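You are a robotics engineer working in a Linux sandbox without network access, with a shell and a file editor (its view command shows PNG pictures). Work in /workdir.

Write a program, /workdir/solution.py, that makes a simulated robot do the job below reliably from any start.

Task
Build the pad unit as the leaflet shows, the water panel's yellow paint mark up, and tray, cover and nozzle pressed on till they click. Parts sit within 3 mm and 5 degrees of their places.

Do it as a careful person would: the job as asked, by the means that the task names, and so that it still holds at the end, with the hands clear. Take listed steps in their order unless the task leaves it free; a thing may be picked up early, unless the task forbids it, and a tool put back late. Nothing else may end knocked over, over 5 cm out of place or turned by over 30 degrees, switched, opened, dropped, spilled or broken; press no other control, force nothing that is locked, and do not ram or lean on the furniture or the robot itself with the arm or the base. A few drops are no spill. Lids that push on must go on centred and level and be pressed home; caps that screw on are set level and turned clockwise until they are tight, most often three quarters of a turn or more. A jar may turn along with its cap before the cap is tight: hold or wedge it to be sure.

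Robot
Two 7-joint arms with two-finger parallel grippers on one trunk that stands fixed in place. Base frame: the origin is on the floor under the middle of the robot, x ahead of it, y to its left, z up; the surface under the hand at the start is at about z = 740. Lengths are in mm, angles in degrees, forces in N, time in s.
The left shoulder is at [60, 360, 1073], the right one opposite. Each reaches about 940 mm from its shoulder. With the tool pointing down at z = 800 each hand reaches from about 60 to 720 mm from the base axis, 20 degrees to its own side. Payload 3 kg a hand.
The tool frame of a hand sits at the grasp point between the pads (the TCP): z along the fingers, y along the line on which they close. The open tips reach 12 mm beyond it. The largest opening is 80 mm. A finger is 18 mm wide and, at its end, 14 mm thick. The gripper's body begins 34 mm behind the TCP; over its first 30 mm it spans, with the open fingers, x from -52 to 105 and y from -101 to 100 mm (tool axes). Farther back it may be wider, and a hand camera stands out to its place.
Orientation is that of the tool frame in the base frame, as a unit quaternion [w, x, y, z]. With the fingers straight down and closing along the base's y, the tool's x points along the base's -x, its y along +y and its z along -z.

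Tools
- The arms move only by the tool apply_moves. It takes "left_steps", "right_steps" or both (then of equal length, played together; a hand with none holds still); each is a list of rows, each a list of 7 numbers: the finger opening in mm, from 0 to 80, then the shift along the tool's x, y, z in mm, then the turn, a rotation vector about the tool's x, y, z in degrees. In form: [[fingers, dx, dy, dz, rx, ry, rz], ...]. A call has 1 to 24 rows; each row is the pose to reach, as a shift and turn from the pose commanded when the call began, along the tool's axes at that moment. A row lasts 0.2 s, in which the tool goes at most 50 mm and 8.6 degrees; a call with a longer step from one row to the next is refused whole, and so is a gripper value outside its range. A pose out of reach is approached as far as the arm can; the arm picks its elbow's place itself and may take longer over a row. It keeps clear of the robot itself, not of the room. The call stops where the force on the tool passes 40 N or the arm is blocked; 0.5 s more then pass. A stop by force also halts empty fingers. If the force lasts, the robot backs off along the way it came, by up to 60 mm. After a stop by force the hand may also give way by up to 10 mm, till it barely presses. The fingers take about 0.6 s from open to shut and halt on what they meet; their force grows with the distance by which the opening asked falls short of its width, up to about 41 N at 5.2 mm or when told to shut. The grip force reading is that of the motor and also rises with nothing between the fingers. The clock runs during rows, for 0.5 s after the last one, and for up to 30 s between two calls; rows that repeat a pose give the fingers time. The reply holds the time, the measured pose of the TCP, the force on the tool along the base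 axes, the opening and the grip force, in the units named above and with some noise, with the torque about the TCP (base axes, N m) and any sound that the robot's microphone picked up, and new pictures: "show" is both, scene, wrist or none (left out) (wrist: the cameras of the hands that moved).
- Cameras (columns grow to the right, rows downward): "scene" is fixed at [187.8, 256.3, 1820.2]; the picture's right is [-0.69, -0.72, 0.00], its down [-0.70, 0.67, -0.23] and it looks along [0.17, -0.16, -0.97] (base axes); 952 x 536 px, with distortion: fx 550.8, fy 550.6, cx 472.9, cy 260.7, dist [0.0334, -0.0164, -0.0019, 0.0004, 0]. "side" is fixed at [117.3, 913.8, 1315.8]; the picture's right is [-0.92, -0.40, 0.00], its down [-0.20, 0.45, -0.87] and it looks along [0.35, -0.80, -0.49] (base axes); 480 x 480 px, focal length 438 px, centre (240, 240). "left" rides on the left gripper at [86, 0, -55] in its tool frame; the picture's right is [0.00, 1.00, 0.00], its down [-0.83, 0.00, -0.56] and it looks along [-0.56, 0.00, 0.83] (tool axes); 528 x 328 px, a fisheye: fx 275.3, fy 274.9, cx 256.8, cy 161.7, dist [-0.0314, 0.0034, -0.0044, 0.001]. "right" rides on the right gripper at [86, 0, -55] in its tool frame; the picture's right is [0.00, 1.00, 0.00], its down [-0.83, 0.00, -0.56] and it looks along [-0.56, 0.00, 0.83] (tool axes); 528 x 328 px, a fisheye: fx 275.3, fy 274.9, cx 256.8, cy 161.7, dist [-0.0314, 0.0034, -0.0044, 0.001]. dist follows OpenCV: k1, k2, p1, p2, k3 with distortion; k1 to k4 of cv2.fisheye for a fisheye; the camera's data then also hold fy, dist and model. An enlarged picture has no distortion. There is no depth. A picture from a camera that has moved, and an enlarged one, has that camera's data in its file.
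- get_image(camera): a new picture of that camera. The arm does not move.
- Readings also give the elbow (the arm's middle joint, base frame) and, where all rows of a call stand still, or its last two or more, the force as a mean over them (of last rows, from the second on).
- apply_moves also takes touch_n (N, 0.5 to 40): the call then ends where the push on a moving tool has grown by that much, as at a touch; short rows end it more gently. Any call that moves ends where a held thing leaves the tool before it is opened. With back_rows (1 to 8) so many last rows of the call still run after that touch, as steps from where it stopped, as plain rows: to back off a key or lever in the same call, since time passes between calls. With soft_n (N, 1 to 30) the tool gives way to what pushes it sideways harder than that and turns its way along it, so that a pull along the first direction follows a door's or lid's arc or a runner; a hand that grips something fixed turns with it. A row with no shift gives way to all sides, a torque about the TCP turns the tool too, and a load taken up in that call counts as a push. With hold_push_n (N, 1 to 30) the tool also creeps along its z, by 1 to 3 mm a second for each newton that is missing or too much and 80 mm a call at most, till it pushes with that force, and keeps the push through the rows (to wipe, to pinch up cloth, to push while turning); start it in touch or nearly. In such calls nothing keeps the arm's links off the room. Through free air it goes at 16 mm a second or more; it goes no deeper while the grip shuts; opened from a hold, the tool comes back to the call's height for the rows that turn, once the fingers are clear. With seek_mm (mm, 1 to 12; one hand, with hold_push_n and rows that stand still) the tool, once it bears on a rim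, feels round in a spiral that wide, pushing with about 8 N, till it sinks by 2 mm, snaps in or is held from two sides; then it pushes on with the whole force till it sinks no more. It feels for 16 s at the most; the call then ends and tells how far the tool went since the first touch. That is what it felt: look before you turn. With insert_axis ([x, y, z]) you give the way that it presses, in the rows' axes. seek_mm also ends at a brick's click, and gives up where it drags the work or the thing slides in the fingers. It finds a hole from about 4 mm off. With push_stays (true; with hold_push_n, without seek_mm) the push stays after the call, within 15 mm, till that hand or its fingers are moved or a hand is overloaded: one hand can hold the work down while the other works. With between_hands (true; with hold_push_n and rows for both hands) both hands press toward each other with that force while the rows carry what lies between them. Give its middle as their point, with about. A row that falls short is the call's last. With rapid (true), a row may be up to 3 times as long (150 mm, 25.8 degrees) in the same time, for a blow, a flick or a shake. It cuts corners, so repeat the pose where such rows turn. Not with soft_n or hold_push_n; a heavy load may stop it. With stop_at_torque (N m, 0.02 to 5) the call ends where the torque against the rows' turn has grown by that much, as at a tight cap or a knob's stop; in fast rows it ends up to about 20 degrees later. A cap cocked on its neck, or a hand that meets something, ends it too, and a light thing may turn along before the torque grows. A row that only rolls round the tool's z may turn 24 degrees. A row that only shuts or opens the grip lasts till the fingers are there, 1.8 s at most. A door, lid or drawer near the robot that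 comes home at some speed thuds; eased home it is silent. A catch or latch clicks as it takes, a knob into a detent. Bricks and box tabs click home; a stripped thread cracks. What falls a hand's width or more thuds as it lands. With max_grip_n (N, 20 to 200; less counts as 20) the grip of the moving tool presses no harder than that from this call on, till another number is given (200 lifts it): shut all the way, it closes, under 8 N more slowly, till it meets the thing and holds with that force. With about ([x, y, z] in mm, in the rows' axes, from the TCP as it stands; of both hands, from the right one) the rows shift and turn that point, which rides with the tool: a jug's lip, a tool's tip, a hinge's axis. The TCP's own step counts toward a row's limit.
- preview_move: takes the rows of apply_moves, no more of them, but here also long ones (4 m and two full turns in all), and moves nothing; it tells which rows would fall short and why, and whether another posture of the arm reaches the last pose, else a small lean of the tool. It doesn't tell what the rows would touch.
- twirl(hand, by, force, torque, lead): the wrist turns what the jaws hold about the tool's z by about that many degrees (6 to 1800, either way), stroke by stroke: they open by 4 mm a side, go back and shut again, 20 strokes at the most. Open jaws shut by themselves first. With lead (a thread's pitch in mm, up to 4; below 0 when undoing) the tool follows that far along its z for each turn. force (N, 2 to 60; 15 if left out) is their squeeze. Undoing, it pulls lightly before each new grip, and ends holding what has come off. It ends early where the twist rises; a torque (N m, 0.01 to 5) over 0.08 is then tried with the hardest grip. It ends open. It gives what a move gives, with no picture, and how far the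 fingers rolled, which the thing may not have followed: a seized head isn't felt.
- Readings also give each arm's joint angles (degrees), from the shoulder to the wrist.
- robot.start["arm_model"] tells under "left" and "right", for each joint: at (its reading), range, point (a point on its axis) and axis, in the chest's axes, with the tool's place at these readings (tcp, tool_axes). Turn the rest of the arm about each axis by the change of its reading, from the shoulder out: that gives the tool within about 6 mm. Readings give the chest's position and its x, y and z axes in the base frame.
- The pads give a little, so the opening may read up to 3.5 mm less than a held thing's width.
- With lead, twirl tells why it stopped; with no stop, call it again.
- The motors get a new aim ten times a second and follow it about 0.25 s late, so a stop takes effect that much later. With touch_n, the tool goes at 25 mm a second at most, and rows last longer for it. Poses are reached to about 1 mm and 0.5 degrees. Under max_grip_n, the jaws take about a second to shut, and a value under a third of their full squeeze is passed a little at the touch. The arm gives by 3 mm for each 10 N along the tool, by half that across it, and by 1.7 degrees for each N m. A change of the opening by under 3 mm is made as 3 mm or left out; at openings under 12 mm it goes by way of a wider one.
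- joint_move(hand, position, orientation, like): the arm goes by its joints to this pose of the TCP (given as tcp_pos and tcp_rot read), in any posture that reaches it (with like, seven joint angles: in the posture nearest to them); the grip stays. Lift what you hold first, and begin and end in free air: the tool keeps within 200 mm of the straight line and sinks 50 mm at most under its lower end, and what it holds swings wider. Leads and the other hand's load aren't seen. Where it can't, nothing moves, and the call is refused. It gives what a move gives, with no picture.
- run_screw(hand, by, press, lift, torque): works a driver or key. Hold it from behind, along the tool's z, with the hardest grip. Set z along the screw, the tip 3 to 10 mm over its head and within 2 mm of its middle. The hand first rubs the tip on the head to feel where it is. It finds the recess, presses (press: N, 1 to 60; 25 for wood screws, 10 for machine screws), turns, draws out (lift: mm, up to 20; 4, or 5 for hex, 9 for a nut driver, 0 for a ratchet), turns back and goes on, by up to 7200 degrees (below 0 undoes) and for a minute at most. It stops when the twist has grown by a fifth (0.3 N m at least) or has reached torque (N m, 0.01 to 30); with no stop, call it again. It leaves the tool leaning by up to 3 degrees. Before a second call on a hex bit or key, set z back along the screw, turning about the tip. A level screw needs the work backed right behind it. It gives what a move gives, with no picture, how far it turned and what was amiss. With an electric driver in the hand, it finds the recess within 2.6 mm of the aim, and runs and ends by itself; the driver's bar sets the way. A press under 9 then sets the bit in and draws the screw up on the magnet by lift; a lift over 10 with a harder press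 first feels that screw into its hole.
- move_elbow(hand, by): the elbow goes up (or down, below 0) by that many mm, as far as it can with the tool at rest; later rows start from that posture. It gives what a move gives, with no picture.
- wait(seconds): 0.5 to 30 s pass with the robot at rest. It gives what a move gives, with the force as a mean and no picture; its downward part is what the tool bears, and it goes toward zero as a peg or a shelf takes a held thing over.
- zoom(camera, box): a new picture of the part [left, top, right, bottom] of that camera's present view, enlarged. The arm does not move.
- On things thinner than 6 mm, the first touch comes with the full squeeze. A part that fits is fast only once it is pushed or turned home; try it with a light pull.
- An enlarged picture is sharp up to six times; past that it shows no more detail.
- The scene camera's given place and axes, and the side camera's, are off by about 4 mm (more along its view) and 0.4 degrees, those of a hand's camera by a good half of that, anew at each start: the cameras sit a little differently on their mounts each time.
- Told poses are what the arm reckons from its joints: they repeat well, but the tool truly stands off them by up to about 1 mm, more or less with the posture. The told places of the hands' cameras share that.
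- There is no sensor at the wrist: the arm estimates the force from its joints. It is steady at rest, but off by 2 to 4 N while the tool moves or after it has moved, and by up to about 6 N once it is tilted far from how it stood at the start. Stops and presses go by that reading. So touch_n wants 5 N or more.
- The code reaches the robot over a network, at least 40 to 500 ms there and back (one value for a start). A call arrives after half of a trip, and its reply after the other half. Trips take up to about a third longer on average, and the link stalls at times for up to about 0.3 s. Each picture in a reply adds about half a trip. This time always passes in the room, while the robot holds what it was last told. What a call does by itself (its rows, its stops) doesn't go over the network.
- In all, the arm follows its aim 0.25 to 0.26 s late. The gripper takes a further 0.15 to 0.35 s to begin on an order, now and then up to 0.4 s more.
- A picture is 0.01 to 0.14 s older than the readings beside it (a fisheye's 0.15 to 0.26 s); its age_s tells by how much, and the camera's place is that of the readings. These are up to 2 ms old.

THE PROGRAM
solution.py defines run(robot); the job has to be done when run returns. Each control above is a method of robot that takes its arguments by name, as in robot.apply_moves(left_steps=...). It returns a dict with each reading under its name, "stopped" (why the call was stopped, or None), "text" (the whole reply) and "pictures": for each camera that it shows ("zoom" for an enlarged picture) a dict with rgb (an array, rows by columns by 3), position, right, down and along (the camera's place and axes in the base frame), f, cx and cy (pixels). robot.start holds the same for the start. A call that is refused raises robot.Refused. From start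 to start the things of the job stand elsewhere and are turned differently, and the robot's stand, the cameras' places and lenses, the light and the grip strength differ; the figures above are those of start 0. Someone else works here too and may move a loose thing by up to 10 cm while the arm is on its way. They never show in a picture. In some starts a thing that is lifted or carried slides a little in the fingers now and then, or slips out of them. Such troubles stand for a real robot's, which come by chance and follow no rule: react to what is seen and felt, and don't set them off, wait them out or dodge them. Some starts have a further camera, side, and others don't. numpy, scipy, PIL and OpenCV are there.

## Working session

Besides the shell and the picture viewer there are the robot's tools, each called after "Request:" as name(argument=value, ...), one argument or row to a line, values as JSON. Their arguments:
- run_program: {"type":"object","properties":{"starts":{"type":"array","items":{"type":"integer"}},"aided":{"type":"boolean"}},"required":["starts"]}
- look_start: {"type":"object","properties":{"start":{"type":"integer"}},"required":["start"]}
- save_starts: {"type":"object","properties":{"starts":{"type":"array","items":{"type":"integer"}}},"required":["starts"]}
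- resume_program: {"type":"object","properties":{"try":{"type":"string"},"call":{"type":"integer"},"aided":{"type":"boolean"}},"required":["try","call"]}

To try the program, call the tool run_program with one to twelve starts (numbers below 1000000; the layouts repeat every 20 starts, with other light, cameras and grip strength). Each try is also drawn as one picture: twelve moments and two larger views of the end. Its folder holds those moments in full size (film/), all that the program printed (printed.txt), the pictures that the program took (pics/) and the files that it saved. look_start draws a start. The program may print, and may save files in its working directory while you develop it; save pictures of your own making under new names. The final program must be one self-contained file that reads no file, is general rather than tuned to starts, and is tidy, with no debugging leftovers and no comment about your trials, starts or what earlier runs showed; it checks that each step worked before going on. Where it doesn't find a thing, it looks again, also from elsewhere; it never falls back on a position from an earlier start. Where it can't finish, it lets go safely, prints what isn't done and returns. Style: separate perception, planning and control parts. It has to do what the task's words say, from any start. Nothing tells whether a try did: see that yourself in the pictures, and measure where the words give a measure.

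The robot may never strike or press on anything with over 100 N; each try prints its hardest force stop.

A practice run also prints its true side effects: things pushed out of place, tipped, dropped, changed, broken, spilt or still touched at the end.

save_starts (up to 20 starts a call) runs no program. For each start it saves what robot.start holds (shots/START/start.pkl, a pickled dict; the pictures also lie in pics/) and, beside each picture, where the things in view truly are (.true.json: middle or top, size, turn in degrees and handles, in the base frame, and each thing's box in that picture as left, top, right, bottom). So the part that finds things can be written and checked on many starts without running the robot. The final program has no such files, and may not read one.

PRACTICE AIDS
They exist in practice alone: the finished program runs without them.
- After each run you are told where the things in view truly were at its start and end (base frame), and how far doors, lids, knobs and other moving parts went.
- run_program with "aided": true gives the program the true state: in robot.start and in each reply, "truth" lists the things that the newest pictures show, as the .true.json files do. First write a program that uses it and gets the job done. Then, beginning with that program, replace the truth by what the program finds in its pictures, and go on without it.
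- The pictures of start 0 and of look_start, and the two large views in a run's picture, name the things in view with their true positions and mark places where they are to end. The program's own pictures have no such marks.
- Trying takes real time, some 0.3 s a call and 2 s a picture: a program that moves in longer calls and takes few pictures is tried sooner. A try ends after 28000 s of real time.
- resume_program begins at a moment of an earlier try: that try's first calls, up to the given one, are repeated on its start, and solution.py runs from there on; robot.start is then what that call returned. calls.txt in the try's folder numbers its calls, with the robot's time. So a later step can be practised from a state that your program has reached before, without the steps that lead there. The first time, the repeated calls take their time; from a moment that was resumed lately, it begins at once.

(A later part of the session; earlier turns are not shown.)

```bash
cd /workdir && cat src/70_job.py
```

```text
# ==================================================================================================
# The job
# ==================================================================================================

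ATTEMPTS = 8          # at each part
HAND_OVER = 112.0     # how far above its seat the panel changes hands
AWKWARD = 11.0        # the cost of a plan from which on the part is first moved to a better place
TOUCH, PRESS = 8.0, 30.0
TOLERANCE = 2.2       # how far from its place a part may seem to be, as first put in
CAMERAS = (*SIDES, "scene")


class Job:
    def __init__(self, robot):
        self.world = World()
        self.link = Link(robot, self.world)
        self.hands = [Hand(self.link, self.world, name) for name in SIDES]
        self.planner = Planner(self.world, self.hands)
        self.eyes = Eyes(self.link, self.world, self.hands)
        self.plan = None         # by which the part in hand was picked up
        self.source = None       # where it lay
        self.failures = 0        # at putting it in with this grip
        self.corrections = 0     # how often it has been taken up again to set it better
        self.dropped = False

    @property
    def holder(self):
        return next((hand for hand in self.hands if hand.load), None)

    # ---- Moving about ----

    def go(self, hand, posture):
        if not any(hand.follow(self.planner.route(hand, posture)) for _ in range(3)):
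            raise Refusal(f"the {hand.name} arm did not get where it was sent")

    def travel(self, hand, tool, near=None):
        """Takes the hand through free air to a tool pose, in a posture near the given one."""
        q, margin = self.planner.postures(hand.arm, tool[None]) if near is None else hand.arm.solve(tool[None], near)
        if margin[0] < 0:
            raise Trouble(f"the {hand.name} hand cannot reach there")
        if apart(hand.pose, tool)[0] > 4 or np.abs(hand.joints - q[0]).max() > 30:
            self.go(hand, q[0])

    def travel_to_any(self, hand, postures):
        """Takes the hand to the first of these postures that it can get to. Tells whether it did."""
        for q in postures[:4]:
            try:
                self.go(hand, q)
                return True
            except Refusal as refusal:
                log('refusal', refusal)  #D
                continue
        return False

    def withdraw(self, hand):
        target = self.planner.way_out(hand)
        if target is not None:
            hand.line(target)

    def park(self, hand):
        self.travel(hand, shift(400, 540 * hand.side, 1200) @ DOWN)
        hand.set_fingers(80)

    def park_both(self):
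        """Parks the hands, the one that is farther over on its own side first."""
        for hand in sorted(self.hands, key=lambda hand: -hand.side * hand.pose[1, 3]):
            self.park(hand)

    # ---- Finding the parts ----

    def lookouts(self):
        """Yields cameras that look at the board: the scene camera, then a hand's from place after place."""
        self.park_both()
        yield "scene"
        for x, y in ((-60, -200), (-60, 200), (60, -300), (60, 300), (-100, 0), (120, 0)):
            spot = apply(self.world.board if BASE in self.world else shift(500, 0, BOARD_TOP), (x, y, 0))
            hand = self.hands[int(spot[1] < 0)]
            self.park(self.planner.other(hand))
            views = self.planner.viewpoints(hand, spot, (330, 400, 480), (65, 85), lambda view: view[2, 2] * 20)
            if self.travel_to_any(hand, views):
                yield hand.name

    def get_ready(self):
        for hand in self.hands:
            hand.line(shift(z=max(0, 1150 - hand.aim[2, 3])) @ hand.aim, 0.5)
        self.park_both()
        for hand in self.hands:
            self.eyes.calibrate(hand)
        if not any(map(self.eyes.find_base, self.lookouts())):
            raise Trouble("the base was not found")
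        self.eyes.survey("scene", ORDER)
        self.eyes.register()

    def search(self, wanted):
        """Looks for all loose parts, and goes on looking for those whose place is not known."""
        missing = [part for part in ORDER if part not in self.world.mounted]
        for camera in self.lookouts():
            self.eyes.survey(camera, missing)
            missing = [part for part in missing if part not in self.world]
            if not missing:
                break
        if wanted in missing:
            raise Trouble(f"the {wanted.name} was not found")

    # ---- Picking up and putting down ----

    def stays_put(self, hand, part, tolerance):
        """Looks at a part that the hand is about to grasp. Tells whether it is where it was, as far as can be seen."""
        before = self.world[part]
        if len(self.eyes.in_sight(hand.name, part)) < 8:
            log('out of sight')  #D
            return True
        if self.eyes.survey(hand.name, [part]):
            self.world.forget(part)
            raise Trouble(f"the {part.name} is no longer where it was")
        if len(self.planner.equal_turns(part)) > 8:
            self.world.local[part] = inv(self.world[BASE]) @ pose(self.world[part][:3, 3], before[:3, :3])
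        corners = part.solids.corners
        moved = np.linalg.norm(apply(self.world[part], corners) - apply(before, corners), axis=1).max()
        log('moved by %.1f' % moved)  #D
        return moved < tolerance

    def approach(self, hand, tool, opening):
        hand.set_fingers(opening)
        hand.line(tool @ shift(z=-45))
        if hand.feel([tool], TOUCH) and hand.feel([tool], 1.5 * TOUCH):
            raise Trouble("the fingers met something on the way to a part")

    def get_to(self, part, plan):
        """Brings the open fingers to a part. Leaves it, and tells so, if it has been moved meanwhile."""
        hand = plan.hand
        stance, opening = plan.grasp.stance(True)
        self.planner.tried.append(self.world[part] @ stance)
        self.park(self.planner.other(hand))
        hand.set_fingers(80)
        self.travel(hand, self.world[part] @ stance @ shift(z=-BACK_OFF), plan.pick)
        if not self.stays_put(hand, part, 8):
            return False
        self.approach(hand, self.world[part] @ stance, opening)
        if not self.stays_put(hand, part, 4):
            self.withdraw(hand)
            return False
        hand.line(self.world[part] @ stance)
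        return True

    def lay_hold(self, part, plan):
        """Grips a part. Tells whether it was still there."""
        if not self.get_to(part, plan):
            return False
        self.plan, self.failures, self.dropped = plan, 0, False
        plan.hand.grip(part, plan.grasp)
        return True

    def pick(self, part, plan):
        """Picks a part up from the board. Tells whether it was still there to be picked."""
        hand = plan.hand
        if not self.lay_hold(part, plan):
            return False
        self.source = self.world[part]
        hand.line(shift(z=10) @ hand.aim)
        hand.line(hand.aim @ shift(z=10 - BACK_OFF))
        self.eyes.inspect([hand.name], part, hand.grasp.slip, hand.pose, in_unit=False)
        return True

    def let_go(self, hand):
        hand.release()
        hand.line(hand.aim @ shift(z=-BACK_OFF))

    def put_down(self, hand, place, near=None):
        part = hand.load
        self.travel(hand, shift(z=60) @ place @ inv(hand.held), near)
        self.eyes.inspect([hand.name], part, hand.grasp.slip, hand.pose, in_unit=False)
        hand.line(shift(z=12) @ place @ inv(hand.held))
        hand.feel([shift(z=-20) @ hand.aim], 6, 2)
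        self.let_go(hand)
        self.world.suppose(part, place, flat(2, 2) + REST_ERROR)

    def set_upright(self, part):
        """Tips a part that lies on its side back upright."""
        grasps, arc = righting(part, self.world[part])
        plan = self.planner.reach(part, grasps, self.hands, False, arc[-1])
        dev_plan('upright', part, plan)  #D
        if not plan:
            raise Trouble(f"there is no room to set the {part.name} upright")
        if self.get_to(part, plan):
            plan.hand.feel([step @ plan.hand.aim for step in arc], 1.5 * TOUCH)
            plan.hand.line(shift(z=BACK_OFF) @ plan.hand.aim)
            self.world.forget(part)
            self.search(part)

    def take(self, part):
        """Picks a part up in a grasp that serves to mount it, after moving it to a better place if need be."""
        moves = 0
        for _ in range(6):
            if part.rim and not part.lies_as_usual(self.world[part]):
                self.set_upright(part)
                continue
            stop = HAND_OVER if part.second_grasps else 0
            seats = [shift(z=stop) @ self.world.seat(part) @ turn(Z, angle) for angle in part.turns]
            lift = part.depth - stop + HOVER
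            plan, aside = self.planner.transfer(part, part.grasps, seats, lift), None
            dev_plan('plan', part, plan)  #D
            if part.spare_grasps and (not plan or (plan.cost > AWKWARD and not moves)):
                places = self.planner.free_places(part, seats, lift)
                aside = places and self.planner.transfer(part, part.spare_grasps, places, 60)
                dev_plan('aside', part, aside)  #D
            if aside and (not plan or aside.cost < plan.cost - 1):
                if self.pick(part, aside):
                    self.put_down(aside.hand, aside.target, aside.place)
                    self.stays_put(aside.hand, part, 0)
                    moves += 1
            elif not plan:
                self.world.forget(part)
                raise Trouble(f"there is no room to grasp the {part.name}")
            elif self.pick(part, plan):
                return
        raise Trouble(f"the {part.name} could not be picked up")

    # ---- Mounting ----

    def holding(self, hand, height, deviation=pose()):
        """The tool's pose that holds the load at this height over its seat."""
        part = hand.load
        seat = self.world.best_place(part) if hand.grasp.second else nearest_turn(part, self.world.seat(part), self.plan.target)
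        return shift(z=height) @ seat @ deviation @ inv(hand.held)

    def post_watch(self, hand, height):
        """Takes the other hand to where its camera best shows how the load, at this height, stands to the unit."""
        part, helper = hand.load, self.planner.other(hand)
        now = self.world.feet_offsets(part)[:, 2].mean()
        down = shift(z=-min(now, 200))
        swept = hand.solids().at(down) + hand.solids().at(shift(*-BACK_OFF * hand.pose[:3, 2]) @ down)
        mouth = apply(self.world.seat(part), (0, 0, part.depth + part.foot[2]))
        doubt = self.eyes.judge_of_views(hand, helper, now - height)
        helper.set_fingers(80)
        views = self.planner.viewpoints(helper, mouth, np.array([150, 210, 290]) + 0.7 * part.foot[1], (8, 28, 48, 65),
                                        lambda view: 12 * doubt(view), swept)
        self.travel_to_any(helper, views)

    def watch(self, hand):
        """Looks at how the load stands to the unit."""
        if not self.eyes.inspect(CAMERAS, hand.load, hand.grasp.slip, hand.pose):
            raise Trouble(f"the {hand.load.name} cannot be seen in the {hand.name} hand")
        dev_state(self, hand.load)  #D

    def line_up(self, hand, height):
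        """Lowers the load to this height over its seat, and sees to it that it is in line there."""
        for _ in range(3):
            now = max(self.world.feet_offsets(hand.load)[:, 2].mean(), height)
            if hand.feel([self.holding(hand, now), self.holding(hand, height)], TOUCH):
                raise Trouble(f"the {hand.load.name} met something on its way down")
            self.watch(hand)
            if np.less(apart(hand.aim, self.holding(hand, height)), (2, 1)).all():
                return
        raise Trouble(f"the {hand.load.name} could not be lined up")

    def thread(self, hand):
        """Enters a load that is held by one end, and sees to it that both ends have gone in."""
        part = hand.load
        path = [self.holding(hand, part.depth, step) for step in threading(part, hand.grasp)]
        if hand.feel(path, TOUCH):
            raise Trouble(f"the {part.name} met something as it went in")
        self.watch(hand)
        if self.world.feet_offsets(part)[:, 2].max() > part.depth - 7:
            raise Trouble(f"an end of the {part.name} has not gone in")

    def hand_over(self, hand):
        """Lets the other hand take the load, which stands in the unit, by its upper edge."""
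        part, helper = hand.load, self.planner.other(hand)
        self.line_up(hand, HAND_OVER)
        plan = self.planner.reach(part, part.second_grasps, [helper], True, shift(z=-HAND_OVER))
        dev_plan('second', part, plan)  #D
        if not plan:
            raise Trouble(f"the {part.name} cannot be handed over")
        self.travel(helper, self.world[part] @ plan.grasp.tool @ shift(z=-BACK_OFF), plan.pick)
        self.watch(hand)
        self.approach(helper, self.world[part] @ plan.grasp.tool, plan.grasp.opening)
        helper.grip(part, plan.grasp)
        self.let_go(hand)

    def is_down(self, part):
        """Tells whether a part is on its seat, or so near it that it only needs pressing home."""
        return self.link.clicked or self.world.feet_offsets(part)[:, 2].max() < min(12 if part.clicks else 7, part.depth - 3)

    def lower(self, hand):
        """Lowers the load onto its seat, and presses it home if it is to click."""
        part = hand.load
        now = self.world.feet_offsets(part)[:, 2].mean()
        self.link.clicked = False
        hand.feel([self.holding(hand, now)] * 2 + [self.holding(hand, -9)], TOUCH, 2)
        log('down', np.round(self.world.feet_offsets(part).mean(0), 1), self.link.clicked, hand._reading('wrist_force'))  #D
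        if part.clicks and not self.link.clicked and self.is_down(part):
            hand.feel([shift(z=-25) @ hand.aim], PRESS, 1.1)
            log('press', np.round(self.world.feet_offsets(part).mean(0), 1), self.link.clicked, hand._reading('wrist_force'))  #D
        if not self.link.clicked:
            self.watch(hand)
        if not self.is_down(part):
            raise Trouble(f"the {part.name} has not gone down to its seat")

    def insert(self):
        """Takes the part in hand into the unit and lets go of it there."""
        hand = self.holder
        part = hand.load
        if not hand.grasp.second:
            self.travel(hand, self.holding(hand, part.depth + HOVER), self.plan.place)
            self.eyes.inspect([hand.name], part, hand.grasp.slip, hand.pose)
            self.post_watch(hand, part.depth + 5)
            self.watch(hand)
            self.line_up(hand, part.depth + 5)
            if abs(hand.grasp.tool[1, 3]) > 100:
                self.thread(hand)
            elif part.depth > 30:
                self.line_up(hand, part.depth - 15)
            if part.second_grasps:
                self.hand_over(hand)
                hand = self.holder
        if hand.grasp.second:
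            self.post_watch(hand, 15)
            self.watch(hand)
            self.line_up(hand, 15)
        self.lower(hand)
        self.let_go(hand)

    def look_over(self, part):
        """Looks at a part that has been left in the unit, if need be from elsewhere. Tells whether it is there."""
        needed, motion = (GOOD_SUPPORT, spread((4, 4, 10), 3)) if self.dropped else (LEAST_SUPPORT, spread(1.2, 0.5))
        for hand in (None, *self.hands):
            if hand:
                self.park(self.planner.other(hand))
                middle = part.solids.at(self.world[part]).middle[:3, 3]
                views = self.planner.viewpoints(hand, middle, (250, 350), (28, 48, 65), lambda view: 5 * view[2, 2])
                self.travel_to_any(hand, views)
            if self.eyes.inspect(CAMERAS, part, motion, self.world[part]) >= needed or self.link.clicked:
                return True
        return False

    def sits_well(self, part):
        middle, place = (apply(T, part.solids.middle[:3, 3]) for T in (self.world[part], self.world.best_place(part)))
        doubt = self.world.doubt(part, SUPPORT[part], middle[None])
        distance = np.linalg.norm((np.abs(middle - place) - doubt / 2).clip(0)[:2])
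        return self.is_down(part) and distance < TOLERANCE + 0.6 * self.corrections

    def press_home(self, part):
        """Presses on a part with the fingertips."""
        plan = self.planner.reach(part, part.pushes, self.hands, False)
        dev_plan('push', part, plan)  #D
        if plan:
            hand, tool = plan.hand, self.world[part] @ plan.grasp.tool
            self.park(self.planner.other(hand))
            self.travel(hand, tool @ shift(z=-BACK_OFF), plan.pick)
            hand.set_fingers(plan.grasp.opening)
            hand.line(shift(z=15) @ tool)
            hand.feel([shift(z=-25) @ tool], PRESS + 5, 1.1)
            log('pushed', np.round(twist(inv(tool) @ hand.pose), 1), self.link.clicked, hand._reading('wrist_force'))  #D
            hand.line(shift(z=BACK_OFF / 2) @ tool)

    def take_again(self, part):
        """Lays hold of a part that stands in the unit."""
        self.corrections += 1
        plan = self.planner.reach(part, part.second_grasps or part.grasps, self.hands, False)
        dev_plan('again', part, plan)  #D
        if plan:
            self.lay_hold(part, replace(plan, target=self.world[part], place=plan.pick))

    def mount(self, part):
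        """Does what is still to be done for a part to sit in its place."""
        if not self.holder and not self.world.over_seat(part):
            self.search(part)
            self.take(part)
        if self.holder:
            self.insert()
        if not self.look_over(part):
            self.world.forget(part)
            raise Trouble(f"the {part.name} is not in the unit")
        dev_state(self, part, 'FINAL', self.link.clicked)  #D
        if part.clicks and not self.link.clicked and self.is_down(part):
            self.press_home(part)
        if not (self.link.clicked if part.clicks else self.sits_well(part)):
            self.take_again(part)
            raise Trouble(f"the {part.name} did not {'click' if part.clicks else 'sit well'}")
        self.world.note_mounted(part)

    # ---- Getting over trouble ----

    def get_clear(self):
        """Takes the hands away from what they are near, and a load out of the unit."""
        if self.holder and self.link.clicked and self.world.over_seat(self.holder.load):
            self.let_go(self.holder)
        holder = self.holder
        for hand in self.hands:
            if hand is not holder:
                self.withdraw(hand)
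        if holder and self.world.over_seat(holder.load):
            with suppress(Refusal):
                self.park(self.planner.other(holder))
            height = 25 if holder.grasp.second else holder.load.depth + HOVER
            rise = height - self.world.feet_offsets(holder.load)[:, 2].min()
            holder.line(shift(z=max(0, rise)) @ holder.aim, 0.15)
        elif holder:
            self.withdraw(holder)

    def put_back(self):
        """Sets down what a hand holds: where it came from, or in the unit if it already stands there."""
        hand = self.holder
        if hand and hand.grasp.second:
            hand.feel([shift(z=-2 * HAND_OVER) @ hand.aim], TOUCH, 2)
            self.let_go(hand)
        elif hand:
            self.park(self.planner.other(hand))
            self.put_down(hand, self.source)

    def recover(self, trouble):
        self.get_clear()
        if isinstance(trouble, Slip) and not self.holder:
            self.dropped = True
            self.park_both()
            if self.world.over_seat(trouble.part):
                self.world.suppose(trouble.part, self.world.nearest_seat(trouble.part), looseness(trouble.part))
            else:
                self.world.forget(trouble.part)
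        self.failures += 1
        if self.failures >= 3:
            self.put_back()

    def persist(self, step, *arguments):
        """Does a step, and after any trouble gets the hands clear and does it again."""
        trouble = None
        for _ in range(ATTEMPTS):
            try:
                if trouble:
                    self.recover(trouble)
                return step(*arguments)
            except Trouble as new_trouble:
                trouble = new_trouble
                print(f"Trouble: {trouble}.")
                log('TROUBLE', trouble)  #D
        raise trouble

    def run(self):
        try:
            self.persist(self.get_ready)
            for part in ORDER:
                self.corrections, self.link.clicked = 0, False
                self.persist(self.mount, part)
        except Trouble:
            print("Not mounted:", ", ".join(part.name for part in ORDER if part not in self.world.mounted))
            for step in (self.get_clear, self.put_back):
                with suppress(Trouble):
                    step()
        else:
            print("The pad unit is built.")
        with suppress(Trouble):
            self.persist(self.park_both)


def run(robot):
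    Job(robot).run()
```

```bash
cd /workdir && cat src/30_kit.py src/38_world.py
```

```text
# ==================================================================================================
# The model of the kit. Each part's own axes are those that it has in the finished unit: z up,
# y along the base, x to the base's far side.
# ==================================================================================================

BOARD_TOP, BOARD_THICKNESS = 752.0, 12.0
BASE_ON_BOARD = shift(60, -45)
BOARD_SIZE = np.array([170.0, 420.0])
BOARD_FIXTURES = (box(52, (21, 34), (0, 30)).mirrored(Y).at(shift(0, -360))
                  + cylinder(12.5, (0, 18)).at(shift(-20, -265))
                  + box((30, 62), (135, 172), (0, 12)).mirrored(X, Y).at(BASE_ON_BOARD))
# The bench, and the room beyond the board's edges, which is left to whatever stands there.
KEEP_OUT = (box((-250, 900), 1200, (-100, -BOARD_THICKNESS)) + box((190, 900), 1200, (0, 265))
            + box((460, 900), 1200, (0, 1200)) + box((30, 900), (-1200, -432), (0, 145)))


@dataclass
class Grasp:
    tool: np.ndarray      # the tool's pose in the part's axes
    width: float
    opening: float
    cost: float = 0.0
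    aside: float = 0.0    # the wide open hand stands off by this, and one finger draws the part in
    exact: bool = True    # if not, the part may turn as the fingers close, and end up narrower
    second: bool = False  # it is for a part that already stands in the unit

    def stance(self, taking):
        """The tool's pose in the part's axes and the opening, on taking the part or leaving it."""
        if taking and self.aside:
            return self.tool @ shift(y=self.aside), 80
        return self.tool, self.opening

    @property
    def error(self):
        """How the part may sit in the fingers, in the tool's axes. One that hangs from them lies flat between them."""
        return spread((1.3, 0.2, 1.3), (0.15, 0.8, 0.25)) if self.second else spread((1, 0.5, 1), (0.7, 1, 0.7))

    @property
    def slip(self):
        """How it may have moved in them from one look to the next."""
        return spread((1, 0, 1), (0, 1.2, 0)) if self.second else spread((2.5, 0.3, 2.5), (0.6, 3, 0.9))


@dataclass(eq=False, repr=False)
class Part:
    name: str
    solids: Solids
    outline: Outline
    rests: tuple = (pose(),)      # how it may lie on the board, the usual way first
    seat: np.ndarray = field(default_factory=pose)      # its place in the base's axes
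    turns: tuple = (0,)           # the turns about z that leave it the same
    foot: tuple = (0, 0, 0)       # a corner with which it enters the unit
    depth: float = 0.0            # how far above its seat it first meets the unit
    play: tuple = (0.2, 0.2)      # how loosely it sits there, along x and y
    clicks: bool = False
    grasps: list = ()             # to mount it
    spare_grasps: list = ()       # only to move it to where there is more room
    second_grasps: list = ()      # for the other hand, where one cannot take it all the way
    pushes: list = ()             # to press it home with the fingertips
    rim: tuple = ()               # where the fingertips set on to tip it upright, should it lie on its side

    @property
    def feet(self):
        return np.array([(x, y, 1) for x in (-1, 1) for y in (-1, 1)]) * self.foot

    def lies_as_usual(self, T):
        return angle_between(T[2, :3], self.rests[0][2, :3]) < 20


def nearest_turn(part, T, other):
    """Of the poses that look the same as T, the one nearest to the other."""
    return max((T @ turn(Z, angle) for angle in part.turns), key=lambda same: np.sum(same[:3, :3] * other[:3, :3]))


def alike(part, T, other, distance, angle):
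    return bool(np.less(apart(nearest_turn(part, T, other), other), (distance, angle)).all())


def grasp_family(point, approach, closing, width, play, tilts=(0,), cost=0.0, flipped=0.0):
    """Grasps at a point, tilted about the closing line; `flipped` prices the camera's other side."""
    straight = pose(point) @ axes(approach, closing)
    return [Grasp(straight @ turn(Y, tilt) @ turn(Z, flip), width, min(width + 2 * play, 80),
                  cost + abs(tilt) / 15 + extra)
            for tilt in tilts for flip, extra in ((0, 0), (180, flipped)) if extra is not None]


def base_part():
    pan = box(50, 160, (0, 6)) + box((47, 50), 160, (0, 35)).mirrored(X) + box(50, (157, 160), (0, 35)).mirrored(Y)
    post = (box(36, (110, 145.5), (0, 45)) + box(36, (137, 145.5), (0, 105))
            + box((29.7, 36), (122, 145.5), (0, 105)).mirrored(X))
    return Part("base", pan + post.mirrored(Y), base_outline(), turns=(0, 180))


def strainer_part():
    tilts = (0, -12, 12, -20, 20, -28, 28)
    grasps = [grasp for aside, play in ((0, 8), (0, 4), (-4, 4), (4, 4))
              for grasp in grasp_family((aside, 0, 24), -Z, Y, 38, play, tilts, abs(aside) / 3 + (8 - play) / 4, None)]
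    spare = []
    for forward in (0, -2, 2):
        spare += grasp_family((2 * forward, 0, 24), -Z, Y, 38, 4, range(-45, 46, 5), abs(forward) / 3, None)
        for side in (-1, 1):
            by_wall = grasp_family((forward, 16 * side, 23), -Z, Y, 5, 3, range(-25, 26, 5), 1 + abs(forward) / 3, None)
            spare += by_wall + [replace(grasp, aside=31 * side, cost=grasp.cost + 1) for grasp in by_wall]
    spare = [replace(grasp, exact=False) for grasp in spare]
    rests = (pose(), shift(12, 0, 19) @ axes(-X, Y))
    return Part("strainer", cylinder(19, (0, 24)), strainer_outline(), rests, shift(z=6), tuple(range(0, 360, 10)),
                depth=9, play=(1, 1), grasps=grasps, spare_grasps=spare)


def frame_part():
    leg = box(28.5, (129.5, 136), (-1, 289.3)) + box((24.5, 28.5), (122, 134.5), (-1, 285.5)).mirrored(X)
    solids = leg.mirrored(Y) + box(28.5, 133, (-1, 22)) + box(19, 70, (-7, 0)) + box(8, 8, (-20, 0))
    grasps = [grasp for side in (-1, 1)
              for grasp in grasp_family((-23, side * 128.3, 112), X, -Y, 12.3, 14, (0, -15, 15), flipped=1.0)]
    return Part("frame", solids, frame_outline(), (shift(-135, 0, 28.4) @ turn(Y, 90),), shift(z=46), foot=(28, 135, -1),
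                depth=60, play=(1.2, 1.2), grasps=grasps, spare_grasps=grasps)


def panel_part():
    grasps = grasp_family((0, -106.5, 60), Y, X, 41, 14, flipped=2.0)
    second = [replace(grasp, second=True) for along in (0, -35, 35, -70, 70)
              for grasp in grasp_family((0, along, 113), -Z, X, 41, 12, (0, -12, 12, -22, 22), cost=abs(along) / 35)]
    return Part("panel", box(20.5, 126.5, 123), panel_outline(), (shift(z=126.5) @ axes(-X, -Z),), shift(z=186),
                (0, 180), (20, 126, -123), depth=272, play=(3, 1.5), grasps=grasps, second_grasps=second)


def tray_part():
    solids = box(22.3, 127, (-50, 0)) + box(35.5, 113, (-2, 0)) + box(16.5, 132, (-2, 0))
    across = [grasp for along in (-20, 20) for grasp in grasp_family((0, along, 1), -Z, X, 70.5, 5, (0, -12, 12))]
    by_wall = [grasp for side, along in itertools.product((-28, 28), (-20, 20))
               for grasp in grasp_family((side, along, 1), -Z, X, 15, 4, (0, -12, 12))]
    pushes = grasp_family((0, 18, FINGER_TIP), -Z, X, 44, 0, (0, -12, 12))
    rests = (shift(z=50), shift(z=28) @ turn(Y, 75.5) @ shift(z=25))
    return Part("tray", solids, tray_outline(), rests, shift(z=338), foot=(22, 120, -50), depth=47, clicks=True,
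                grasps=across, spare_grasps=by_wall, pushes=pushes, rim=(21, 0, 7))


def cover_part():
    solids = box(23, 127, (-20, -17)) + box(20, 112, (-27, -20)) + cylinder(13.8, (-17, 0))
    grasps = [grasp for angle in (0, 90, 45, -45)
              for grasp in grasp_family((0, 0, -1), -Z, direction(angle), 27, 9, (0, -12, 12), cost=abs(angle) / 60)]
    pushes = [grasp for angle in (0, 90)
              for grasp in grasp_family((0, 0, FINGER_TIP), -Z, direction(angle), 0, 0, (0, -12, 12))]
    return Part("cover", solids, cover_outline(), (shift(z=27),), shift(z=358), (0, 180), (20, 110, -27), depth=8,
                clicks=True, grasps=grasps, spare_grasps=grasps, pushes=pushes)


def nozzle_part():
    solids = cylinder(5.4, (-16, 0)) + cylinder(11, (0, 12)) + cylinder(8.4, (12, 30))
    grasps = [grasp for (tilt, height), play in itertools.product(((0, 3), (12, 4.5), (22, 5.5)), (7, 3.5))
              for grasp in grasp_family((height, 0, 22), -X, Y, 16.5, play, (-tilt,), (7 - play) / 4, flipped=3.0)]
    grasps += [grasp for angle in (0, 60, 120)
               for grasp in grasp_family((0, 0, 25), -Z, direction(angle), 16.5, 7, (0, -15, 15))]
    slants = [(np.array([0, np.cos(a), np.sin(a)]), max(22.0, 46 * abs(np.sin(a)) + 14 * abs(np.cos(a))))
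              for a in np.radians([0, -15, 15, -30, 30, -45, 45, -75, 75, 90])]
    spare = [grasp for (closing, width), tilt, forward, height
             in itertools.product(slants, range(-50, 51, 5), (0, -4, 4), (3, 6))
             for grasp in grasp_family((height + min(abs(tilt) / 8, 2), 0, 7) + forward * np.cross(X, closing), -X,
                                       closing, round(width), 4, (tilt,),
                                       3 * abs(closing[1] * closing[2]) + (abs(forward) + height - 3) / 6)]
    spare = [replace(grasp, exact=False) for grasp in spare]
    pushes = [grasp for angle in (0, 90)
              for grasp in grasp_family((0, 0, 30 + FINGER_TIP), -Z, direction(angle), 0, 0, (0, -12, 12))]
    rests = (shift(7, 0, 10) @ axes(-X, Y), shift(z=16))
    return Part("nozzle", solids, nozzle_outline(), rests, shift(z=358), tuple(range(0, 360, 60)), (0, 0, -16),
                depth=16, clicks=True, grasps=grasps, spare_grasps=spare, pushes=pushes)


BOARD = Part("board", box(*BOARD_SIZE, (-BOARD_THICKNESS, 0)), board_outline(), turns=(0, 180))
BASE, STRAINER, FRAME, PANEL = base_part(), strainer_part(), frame_part(), panel_part()
TRAY, COVER, NOZZLE = tray_part(), cover_part(), nozzle_part()
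ORDER = (STRAINER, FRAME, PANEL, TRAY, COVER, NOZZLE)
SUPPORT = {STRAINER: BASE, FRAME: BASE, PANEL: FRAME, TRAY: FRAME, COVER: TRAY, NOZZLE: COVER}


def bearers_of(part):
    """The parts by which a part's seat is known."""
    return [SUPPORT[part], *([SUPPORT[SUPPORT[part]]] if SUPPORT[part] in SUPPORT else [])]


# ==================================================================================================
# Perception: what is believed
# ==================================================================================================

def looseness(part):
    """The covariance of a part about its seat."""
    return flat(0.6 * np.array(part.play), 0.2 * part.play[0]) + spread(0.15, 0.06)


def adjoint(T):
    """Takes a small motion in the axes of T to the axes in which T is given."""
    R, lever = T[:3, :3], np.cross(np.eye(3), T[:3, 3])
    return np.block([[R, np.radians(1) * lever @ R], [np.zeros((3, 3)), R]])


class World:
    """The poses of parts, hands and cameras, with the covariance of all their errors together.

    A thing may ride on a carrier: a part or a camera on a hand, a hand on its told pose. What one
    picture shows of two things thus tells how they stand to each other, whatever the camera's error."""

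    def __init__(self):
        self.local, self.carrier, self.slot = {}, {}, {}
        self.covariance = np.zeros((0, 0))
        self.mounted = []

    def __contains__(self, key):
        return key in self.local

    def __getitem__(self, key):
        carrier = self.carrier.get(key)
        return self.local[key] if carrier is None else self[carrier] @ self.local[key]

    def copy(self):
        other = World()
        other.take_over(self)
        return other

    def take_over(self, other):
        for name, value in vars(other).items():
            setattr(self, name, value.copy())

    def place(self, key, T, covariance, carrier=None):
        """Starts afresh with a thing; T is its pose on its carrier."""
        if key not in self.slot:
            self.slot[key] = slice(len(self.covariance), len(self.covariance) + 6)
            self.covariance = np.pad(self.covariance, (0, 6))
        own = self.slot[key]
        self.covariance[own], self.covariance[:, own] = 0, 0
        self.covariance[own, own] = covariance
        self.local[key], self.carrier[key] = T, carrier

    def forget(self, key):
        self.local.pop(key, None)
        self.carrier.pop(key, None)

    def loosen(self, keys, covariance, frame):
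        """Allows for these things having moved together, by a covariance about the given frame."""
        moves = np.zeros((len(self.covariance), 6))
        for key in keys:
            moves[self.slot[key]] = adjoint(inv(self[key]) @ frame)
        self.covariance += moves @ covariance @ moves.T

    def suppose(self, part, T, covariance):
        """Starts afresh with a part at about this pose. All parts that are not held ride on the base."""
        self.place(part, T if part is BASE else inv(self[BASE]) @ T, spread(0, 0), None if part is BASE else BASE)
        self.loosen([part], covariance, part.solids.at(T).middle)

    def fade(self, key, kept, usual, covariance):
        """Keeps only a share of what is known of a pose that otherwise scatters so about a usual one."""
        own = self.slot[key]
        self.local[key] = between(usual, self.local[key], kept)
        self.covariance[own] *= kept
        self.covariance[:, own] *= kept
        self.covariance[own, own] += (1 - kept ** 2) * covariance

    def note_mounted(self, part):
        """From now on the part rides on what bears it."""
        self.place(part, inv(self[SUPPORT[part]]) @ self.nearest_seat(part), looseness(part), SUPPORT[part])
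        self.mounted.append(part)

    def unsettle(self, part):
        """Allows for the base or a mounted part having shifted within its play."""
        if part is BASE:
            self.loosen([BASE], flat(0.6, 0.2), self[BASE])
        else:
            self.fade(part, 0.8, inv(self[SUPPORT[part]]) @ self.nearest_seat(part), looseness(part))

    def carry(self, key, carrier):
        """Hands a thing over to another carrier, where it is."""
        T, own, moves = self[key], self.slot[key], np.eye(len(self.covariance))
        for holder, sign in ((self.carrier[key], 1), (carrier, -1)):
            moves[own, self.slot[holder]] += sign * adjoint(inv(T) @ self[holder])
        self.covariance = moves @ self.covariance @ moves.T
        self.local[key], self.carrier[key] = inv(self[carrier]) @ T, carrier

    def correct(self, change):
        for key, own in self.slot.items():
            if key in self:
                self.local[key] = self.local[key] @ from_twist(change[own])

    def slopes(self, key, points, ways):
        """How far points of a thing move along the given ways with each of the errors."""
        slopes = np.zeros((len(points), len(self.covariance)))
        while key in self.slot:
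            T = self[key]
            levers = np.radians(np.cross(points - T[:3, 3], ways))
            slopes[:, self.slot[key]] = np.c_[ways @ T[:3, :3], levers @ T[:3, :3]]
            key = self.carrier[key]
        return slopes

    def offset_slopes(self, key, other, points):
        """The slopes of where these points of one thing are relative to another, along x, y and z."""
        points, ways = np.repeat(points, 3, 0), np.tile(np.eye(3), (len(points), 1))
        return self.slopes(key, points, ways) - self.slopes(other, points, ways)

    def doubt(self, key, other, points):
        """The largest standard deviations along x, y and z of these points, relative to another thing."""
        slopes = self.offset_slopes(key, other, points)
        return np.sqrt((slopes @ self.covariance * slopes).sum(1)).reshape(-1, 3).max(0)

    @property
    def parts(self):
        return [part for part in (BASE, *ORDER) if part in self]

    @property
    def board(self):
        return self[BASE] @ inv(BASE_ON_BOARD)

    def off_board(self, points):
        """How far points lie beyond the board's edges, seen from above."""
        return np.linalg.norm((np.abs(apply(inv(self.board), points)[..., :2]) - BOARD_SIZE).clip(0), axis=-1)

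    def seat(self, part):
        """Where the part belongs, as the part that bears it stands now."""
        return self[SUPPORT[part]] @ inv(SUPPORT[part].seat) @ part.seat

    def nearest_seat(self, part):
        return nearest_turn(part, self.seat(part), self[part])

    def best_place(self, part):
        """Where a part that sits loosely is best left: halfway between its seat and its place on the base."""
        seat = self.nearest_seat(part)
        return between(seat, nearest_turn(part, self[BASE] @ part.seat, seat), 0.5)

    def feet_offsets(self, part):
        """How far a part's feet are from where they belong, in the seat's axes."""
        return apply(inv(self.nearest_seat(part)) @ self[part], part.feet) - part.feet

    def over_seat(self, part):
        """Tells whether a part is in the unit or above it, roughly in line with its seat."""
        return part in self and np.abs(self.feet_offsets(part)[:, :2]).max() < 45

    def solids(self, without=()):
        things = (part.solids.at(self[part]) for part in self.parts if part not in without)
        return sum(things, BOARD_FIXTURES.at(self.board))
```

```bash
cd /workdir && cat src/46_eyes.py src/60_control.py
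```

```text
# ==================================================================================================
# Perception: looking
# ==================================================================================================

SCENE_ERROR = spread((4, 4, 12), 0.4)
SCENE_DRIFT = spread((1.5, 1.5, 4), 0.08)          # stands for its lens's errors, from one region to the next
MOUNT_ERROR = spread((1.4, 1.4, 2.5), 0.22)
REST_ERROR = spread(0.3, 0.15)
ARM_BULK = 15.0                                    # by which an arm may hide more than its model does
BY_SIZE = (FRAME, PANEL, COVER, TRAY, STRAINER, NOZZLE)


class Eyes:
    """Takes pictures and brings the world into line with them."""

    def __init__(self, link, world, hands):
        self.link, self.world, self.hands = link, world, hands
        self.lenses = link.readings["pictures"]
        self.sureness = {}       # that a part's ends have been told apart rightly
        scene = self.lenses["scene"]
        world.place("scene", pose(scene["position"]) @ axes(scene["along"], np.array(scene["down"])), SCENE_ERROR)
        for hand in hands:
            world.place(hand.name, CAMERA_MOUNT, MOUNT_ERROR, hand.tool)

    def screens(self, camera):
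        """What of the robot may be in a camera's way."""
        bodies = (gripper_solids(hand.width).at(hand.pose) if hand.name == camera else hand.solids(ARM_BULK)
                  for hand in self.hands)
        return sum(bodies, Solids()).grown(2)

    def size(self, camera):
        return np.array(self.lenses[camera]["rgb"].shape[1::-1], float)

    def pixels(self, camera, points):
        """Roughly where points lie in a camera's own picture, and the pixels to a millimetre there."""
        lens, local = self.lenses[camera], apply(inv(self.world[camera]), points)
        angle = np.arctan2(np.linalg.norm(local[:, :2], axis=1), local[:, 2])[:, None]
        radius = np.tan(angle.clip(0, 1.3)) if camera == "scene" else angle
        return (unit(local[:, :2]) * radius * lens["f"] + [lens["cx"], lens["cy"]],
                lens["f"] / np.linalg.norm(local, axis=1, keepdims=True))

    def frame(self, camera, points, margin):
        """The corners of the part of a camera's picture that holds these points."""
        pixels, scale = self.pixels(camera, points)
        low = (pixels - margin * scale - 5).min(0).clip(0, self.size(camera) - 40)
        return np.array([low, (pixels + margin * scale + 5).max(0).clip(low + 40, self.size(camera))])

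    def in_sight(self, camera, part):
        """The points of a part's outline that a camera should show."""
        points = visible_pieces(self.world, part, self.world[camera][:3, 3], self.screens(camera))[0][:, 0]
        pixels = self.pixels(camera, points)[0]
        return points[((pixels > 0) & (pixels < self.size(camera))).all(1)]

    def picture(self, camera, frame):
        if not self.link.at_rest:
            self.link.call("wait", seconds=0.5)
        reply = self.link.call("zoom", camera=camera, box=np.ravel(frame).tolist())
        return Picture(reply["pictures"]["zoom"], camera, self.screens(camera))

    def track(self, pictures, parts):
        result = explain(self.world, pictures, parts)
        dev_fit(self, 'track', self.world, pictures, parts, result)  #D
        self.world.take_over(result.world)

    def follow(self, pictures, part, others, motion, frame, least=LEAST_SUPPORT):
        """Brings a part up to date that may have moved. Tells how well it shows; 0 if it does not."""
        result = follow(self.world, pictures, part, others, motion, frame, least)
        dev_fit(self, 'follow', self.world, pictures, [part, *others], result, motion, frame)  #D
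        if result:
            self.world.take_over(result.world)
        return result.support[part] if result else 0.0

    def calibrate(self, hand):
        """Finds how a hand's camera sits on its mount, from the finger pads in its picture."""
        pads = Part("pads", Solids(), pads_outline(hand.width))
        picture = self.picture(hand.name, self.frame(hand.name, pads.outline.body.at(hand.pose).corners, 6))
        picture.screens = Solids()
        self.world.place(pads, pose(), spread(0.1, 0), hand.tool)
        self.track([picture], [pads])
        self.world.forget(pads)

    def identify(self, camera, part, candidates):
        """Looks closely at guessed poses of a part, and keeps the one that its edges bear out."""
        trials = []
        for guess in candidates:
            corners = part.solids.at(guess).corners
            mm, degrees = 6 + np.ptp(corners[:, 2]) / 30, 1 + 400 / np.linalg.norm(np.ptp(corners[:, :2], axis=0))
            picture = self.picture(camera, self.frame(camera, corners, 2 * mm))
            for T in either_way(part, guess):
                trial = self.world.copy()
                trial.suppose(part, T, flat(mm, degrees) + REST_ERROR)
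                result = fit(trial, [picture], [part])
                dev_fit(self, 'identify', trial, [picture], [part], result)  #D
                place = result.world[part]
                support = (result.support[part] - result.world.off_board(place[:3, 3]) / 250
                           - max(0, 0.4 - share_in_view(result.world, picture, part)))
                log('   in view %.2f support %.2f' % (share_in_view(result.world, picture, part), support))  #D
                trials.append((np.nan_to_num(distinction(result.world, picture, part, place)), support, result.world, picture))
                log('   distinction %.3f' % trials[-1][0]) if part.outline.token else None  #D
            if max(support for _, support, *_ in trials) >= SURE_SUPPORT:
                break
        needed = max([FAIR_SUPPORT] + [support - 0.15 for _, support, *_ in trials])
        trials = [trial for trial in trials if trial[1] >= needed]
        if trials:
            _, _, trial, picture = max(trials, key=lambda one: one[:2])
            self.world.take_over(trial)
            self.sureness[part] = 0.0
            self.tell_ends(picture, part)
        return bool(trials)

    def tell_ends(self, picture, part):
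        """Turns a lying part end for end if, by all pictures so far, its token is at the other end."""
        if part.outline.reversible and part.lies_as_usual(self.world[part]):
            own, other = either_way(part, self.world[part])
            lead = distinction(self.world, picture, part, own) - distinction(self.world, picture, part, other)
            self.sureness[part] = self.sureness.get(part, 0.0) + np.nan_to_num(lead)
            log('   ends', part.name, '%.3f %.3f' % (lead, self.sureness[part]))  #D
            if self.sureness[part] < 0:
                self.sureness[part] *= -1
                self.world.suppose(part, other, flat(1, 1) + REST_ERROR)

    def locate(self, camera, part):
        """Finds a lying part where it was, or nearly so. Tells whether it is there."""
        solids = part.solids.at(self.world[part])
        picture = self.picture(camera, self.frame(camera, solids.corners, 10))
        if not self.follow([picture], part, [], flat(1.5, 1), solids.middle, FAIR_SUPPORT):
            return False
        self.tell_ends(picture, part)
        return True

    def overview(self, camera):
        frame = [(0, 0), self.size(camera)]
        if BASE in self.world:
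            frame = self.frame(camera, box(*BOARD_SIZE, (0, 100)).at(self.world.board).corners, 60)
        return Overview(self.world, self.picture(camera, frame))

    def find_base(self, camera):
        """Finds the board by its colour, and the base on it. Tells whether they are there."""
        boards = guesses(self.overview(camera), BOARD, pose(), Solids(), 2)
        return self.identify(camera, BASE, [nearest_turn(BOARD, board, pose()) @ BASE_ON_BOARD for board in boards])

    def survey(self, camera, parts):
        """Looks for these loose parts, where they were or anywhere else. Returns those not found."""
        missing = [part for part in BY_SIZE if part in parts and not (part in self.world and self.locate(camera, part))]
        overview = self.overview(camera) if missing else None
        for part in missing.copy():
            others = (other.outline.body.at(self.world[other]) for other in self.world.parts if other not in missing)
            known = sum(others, Solids()).grown(3)
            if self.identify(camera, part, (T for rest in part.rests for T in guesses(overview, part, rest, known, 3))):
                missing.remove(part)
        return missing

    def register(self):
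        """Finds with the hands' cameras where the board that the scene camera shows stands to the arms."""
        self.world.loosen(["scene", BASE], spread((12, 12, 0), (0, 0, 0.5)), self.world[BASE])
        whole = box(*BOARD_SIZE, (0, 260)).at(self.world.board)
        self.track(self.close_ups([hand.name for hand in self.hands], self.world.parts, [whole], 40), self.world.parts)

    def close_ups(self, cameras, parts, regions, margin):
        """Pictures of what each camera can see of the parts in the first region, and in the others
        where that shows them much larger."""
        pictures = []
        for camera in cameras:
            points, frames = np.concatenate([self.in_sight(camera, part) for part in parts]), []
            for region in regions:
                inside = points[region.distances(points).min(0) < 0]
                if len(inside) > 5:
                    frame = self.frame(camera, inside, margin)
                    if not frames or np.ptp(frames[0], axis=0).max() > 1.7 * max(np.ptp(frame, axis=0).max(), 88):
                        frames.append(frame)
            pictures += [self.picture(camera, frame) for frame in frames]
        return pictures

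    def inspect(self, cameras, part, motion, frame, in_unit=True):
        """Finds a part again that may have moved so about this frame, together with what is to bear it.

        Tells how well the part shows; 0 if it does not."""
        T, bearers = self.world[part], bearers_of(part) if in_unit else []
        regions = [part.solids.grown(55 if in_unit else 5).at(T)]
        if in_unit and part.foot[1]:
            mouth = shift(z=part.depth) @ self.world.seat(part)
            regions += [box(50, 30, 35).at(mouth @ shift(0, end * part.foot[1], part.foot[2])) for end in (-1, 1)]
        pictures = self.close_ups(cameras, [part, *bearers], regions, 8)
        for bearer in bearers:
            self.world.unsettle(bearer)
        if "scene" in cameras:
            self.world.loosen(["scene"], SCENE_DRIFT, self.world["scene"])
        return self.follow(pictures, part, bearers, motion, frame)

    def judge_of_views(self, holder, helper, sink):
        """A function that tells how much doubt a view from the helper would leave about the held part's
        feet, once the holder has gone down by `sink` mm."""
        part, trial, down = holder.load, self.world.copy(), shift(z=-sink)
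        parts, screens = [part, *bearers_of(part)], holder.solids(ARM_BULK).grown(2).at(down)
        trial.local[trial.carrier[holder.tool]] = down @ holder.told
        trial.loosen([part], holder.grasp.slip, trial[holder.tool])
        trial.loosen([SUPPORT[part]], flat(1, 0.3), trial[SUPPORT[part]])
        trial = foresee(trial, trial[holder.name], gripper_solids(holder.width).grown(2).at(trial[holder.tool]), parts)
        fingers = gripper_solids(helper.width).grown(2).at(inv(CAMERA_MOUNT))
        feet = apply(trial[part], part.feet)

        def judge(view):
            doubt = foresee(trial, view, screens + fingers.at(view), parts).doubt(part, SUPPORT[part], feet)
            return np.linalg.norm(doubt * [1, 1, 0.5])
        return judge


# ==================================================================================================
# Control
# ==================================================================================================

MAX_ROWS = 24
JOINT_LEG = 50.0
SIDES = {"left": 1, "right": -1}
ARM_ERROR = spread(0.7, 0.06)


class Link:
    """Makes the calls to the robot, keeps its latest readings and tells the world of them."""

    def __init__(self, robot, world):
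        self.robot, self.world = robot, world
        self.readings, self.postures = {}, {}
        self.at_rest = True
        self.clicked = False
        self._take_in(robot.start)

    def call(self, name, **arguments):
        try:
            reply = getattr(self.robot, name)(**arguments)
        except self.robot.Refused as refusal:
            raise Refusal(f"{name} was refused: {refusal}") from refusal
        self.at_rest = name in ("wait", "zoom")
        self.clicked |= any(line.startswith("heard") and ("snap" in line or "click" in line)
                            for line in reply["text"].splitlines())
        self._take_in(reply)
        dev_call(self, name, arguments, reply)  #D
        return reply

    def _take_in(self, reply):
        self.readings.update(reply)
        for side in SIDES:
            w, x, y, z = self.readings[f"{side}_tcp_rot"]
            told = pose(self.readings[f"{side}_tcp_pos"], Rotation.from_quat([x, y, z, w]).as_matrix())
            self.world.local[f"{side} as told"] = told
            posture = np.array(self.readings[f"{side}_joint angles"])
            if side in self.postures:
                self.world.fade(f"{side} tool", np.exp(-np.abs(posture - self.postures[side]).max() / 70), pose(), ARM_ERROR)
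            else:
                self.world.place(f"{side} tool", pose(), ARM_ERROR, f"{side} as told")
            self.postures[side] = posture


class Hand:
    """Moves one arm and its gripper, and keeps track of what it holds."""

    def __init__(self, link, world, name):
        self.link, self.world, self.name = link, world, name
        self.side, self.tool = SIDES[name], f"{name} tool"
        self.arm = Arm(link.readings, name)
        self.command, self.opening = self.told, min(self.width, 80.0)
        self.load = self.grasp = self.grip_width = None

    def _reading(self, name):
        return np.array(self.link.readings[f"{self.name}_{name}"], float)

    @property
    def told(self):
        return self.world[f"{self.name} as told"]

    @property
    def pose(self):
        return self.world[self.tool]

    @property
    def aim(self):
        """Where the tool has been sent; friction in the joints keeps it a little off that."""
        return self.command @ self.world.local[self.tool]

    @property
    def held(self):
        """The load's pose in the tool's axes."""
        return self.world.local[self.load]

    @property
    def joints(self):
        return self._reading("joint angles")

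    @property
    def width(self):
        return float(self._reading("width"))

    def tool_solids(self):
        """The gripper and its load, in the tool's axes."""
        solids = gripper_solids(self.width)
        return solids + self.load.solids.at(self.held) if self.load else solids

    def solids(self, bulk=0.0):
        """The gripper and the arm, the latter thicker by `bulk`, where they are now."""
        balls = [pose(middle) for middle in self.arm.balls(self.joints[None])[0]]
        return gripper_solids(self.width).at(self.pose) + Solids(balls, np.outer(self.arm.RADII, [0.9] * 3) + bulk)

    def _move(self, name, commands, **arguments):
        """Makes a call that goes through these commanded poses. Tells whether a touch ended it."""
        stopped = self.link.call(name, **arguments)["stopped"] or ""
        if stopped:
            passed = [between(a, b, share) for a, b in zip([self.command, *commands], commands)
                      for share in np.linspace(0, 1, 9)]
            commands = [min(passed, key=lambda T: apart(T, self.told)[0])]
        self.command = commands[-1] if np.less(apart(commands[-1], self.told), (3, 1.5)).all() else self.told
        if self.command is not commands[-1]: log('aim reset', self.name, name, np.round(twist(inv(commands[-1]) @ self.told), 1))  #D
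        if self.load and ("left the tool" in stopped or self.width < self.grip_width - 5):
            lost = self.load
            self.release()
            raise Slip(lost)
        if stopped and "as much as was asked" not in stopped:
            raise Trouble(f"the {self.name} hand was stopped: {stopped}")
        return bool(stopped)

    def _rows(self, openings, commands, **options):
        rows = [[float(opening), *map(float, twist(inv(self.command) @ T))] for opening, T in zip(openings, commands)]
        return self._move("apply_moves", commands, **{f"{self.name}_steps": rows}, **options)

    def play(self, poses, **options):
        """Goes through these poses, one to a row. Tells whether a touch ended the move."""
        commands = np.array(poses) @ inv(self.world.local[self.tool])
        for first in range(0, len(commands), MAX_ROWS):
            chunk = list(commands[first:first + MAX_ROWS])
            if self._rows([self.opening] * len(chunk), chunk, **options):
                return True
            distance, angle = apart(self.told, chunk[-1])
            if distance > 15 or angle > 6:
                raise Trouble(f"the {self.name} hand fell {distance:.0f} mm and {angle:.0f} degrees short")
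        return False

    def follow(self, route):
        """Goes by the joints from posture to posture, in legs short enough to stay on the way.

        Stops, and tells so, if the arm takes another posture than the one asked."""
        t0 = DEV['t']  #D
        for a, b in zip(route, route[1:]):
            for q in np.linspace(a, b, int(np.abs(a - b).max() / JOINT_LEG) + 2)[1:]:
                tool = self.arm.forward(q[None])[0][0]
                x, y, z, w = Rotation.from_matrix(tool[:3, :3]).as_quat().tolist()
                self._move("joint_move", [tool], hand=self.name, position=tool[:3, 3].tolist(),
                           orientation=[w, x, y, z], like=q.tolist())
                if np.abs(np.diff(self.arm.balls(np.array([q, self.joints])), axis=0)).max() > 30:
                    log('diverted', np.round(q), np.round(self.joints))  #D
                    return False
        log('follow', self.name, len(route), '%.1fs' % (DEV['t'] - t0), np.abs(route[0] - route[-1]).max().round(), 'want', np.round(route[-1]).astype(int), 'off', np.abs(self.joints - route[-1]).max().round(1))  #D
        return True

    def line(self, target, pace=0.3):
        """Goes straight to a pose, gathering and losing speed gently; pace 1 is the fastest."""
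        distance, angle = apart(self.aim, target)
        count = int(np.ceil(max(distance / 45, angle / 7.5) / pace)) + 3
        speed = np.minimum(np.minimum(np.arange(1, count + 1), np.arange(count, 0, -1)), 4)
        self.play([between(self.aim, target, share) for share in np.cumsum(speed) / speed.sum()])

    def feel(self, targets, force, step=4.0):
        """Goes straight from target to target until it is pushed back. Tells whether it was."""
        poses = []
        for a, b in zip([self.aim, *targets], targets):
            distance, angle = apart(a, b)
            count = max(int(np.ceil(max(distance, 4 * angle) / step)), 1)
            poses += [between(a, b, n / count) for n in range(1, count + 1)]
        return self.play(poses, touch_n=force)

    def set_fingers(self, opening):
        if opening == 0 or abs(opening - self.width) > 1.5:
            self.opening = opening
            self._rows([opening] * 3, [self.command] * 3)

    def grip(self, part, grasp):
        """Closes on a part, gently at first, and checks by the width that it is between the pads."""
        openings = [*np.arange(self.width - 4, max(grasp.width + 2, 12), -4.0), 0, 0, 0]
        self.opening = 0
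        self._rows(openings, [self.command] * len(openings))
        log('grip', self.name, part.name, self.width, self._reading('grasp_force'), self._reading('wrist_force'))  #D
        if not (grasp.width - 4 if grasp.exact else 1) < self.width < grasp.width + 3:
            width = self.width
            self.set_fingers(grasp.opening)
            raise Trouble(f"the fingers closed to {width:.0f} mm on the {part.name}")
        self.load, self.grasp, self.grip_width = part, grasp, self.width
        self.world.place(part, inv(grasp.tool), spread(0, 0), self.tool)
        self.world.loosen([part], grasp.error, self.pose)

    def release(self):
        if self.world.carrier[self.load] == self.tool:
            self.world.carry(self.load, BASE)
        self.load = None
        self.set_fingers(self.grasp.opening)
```

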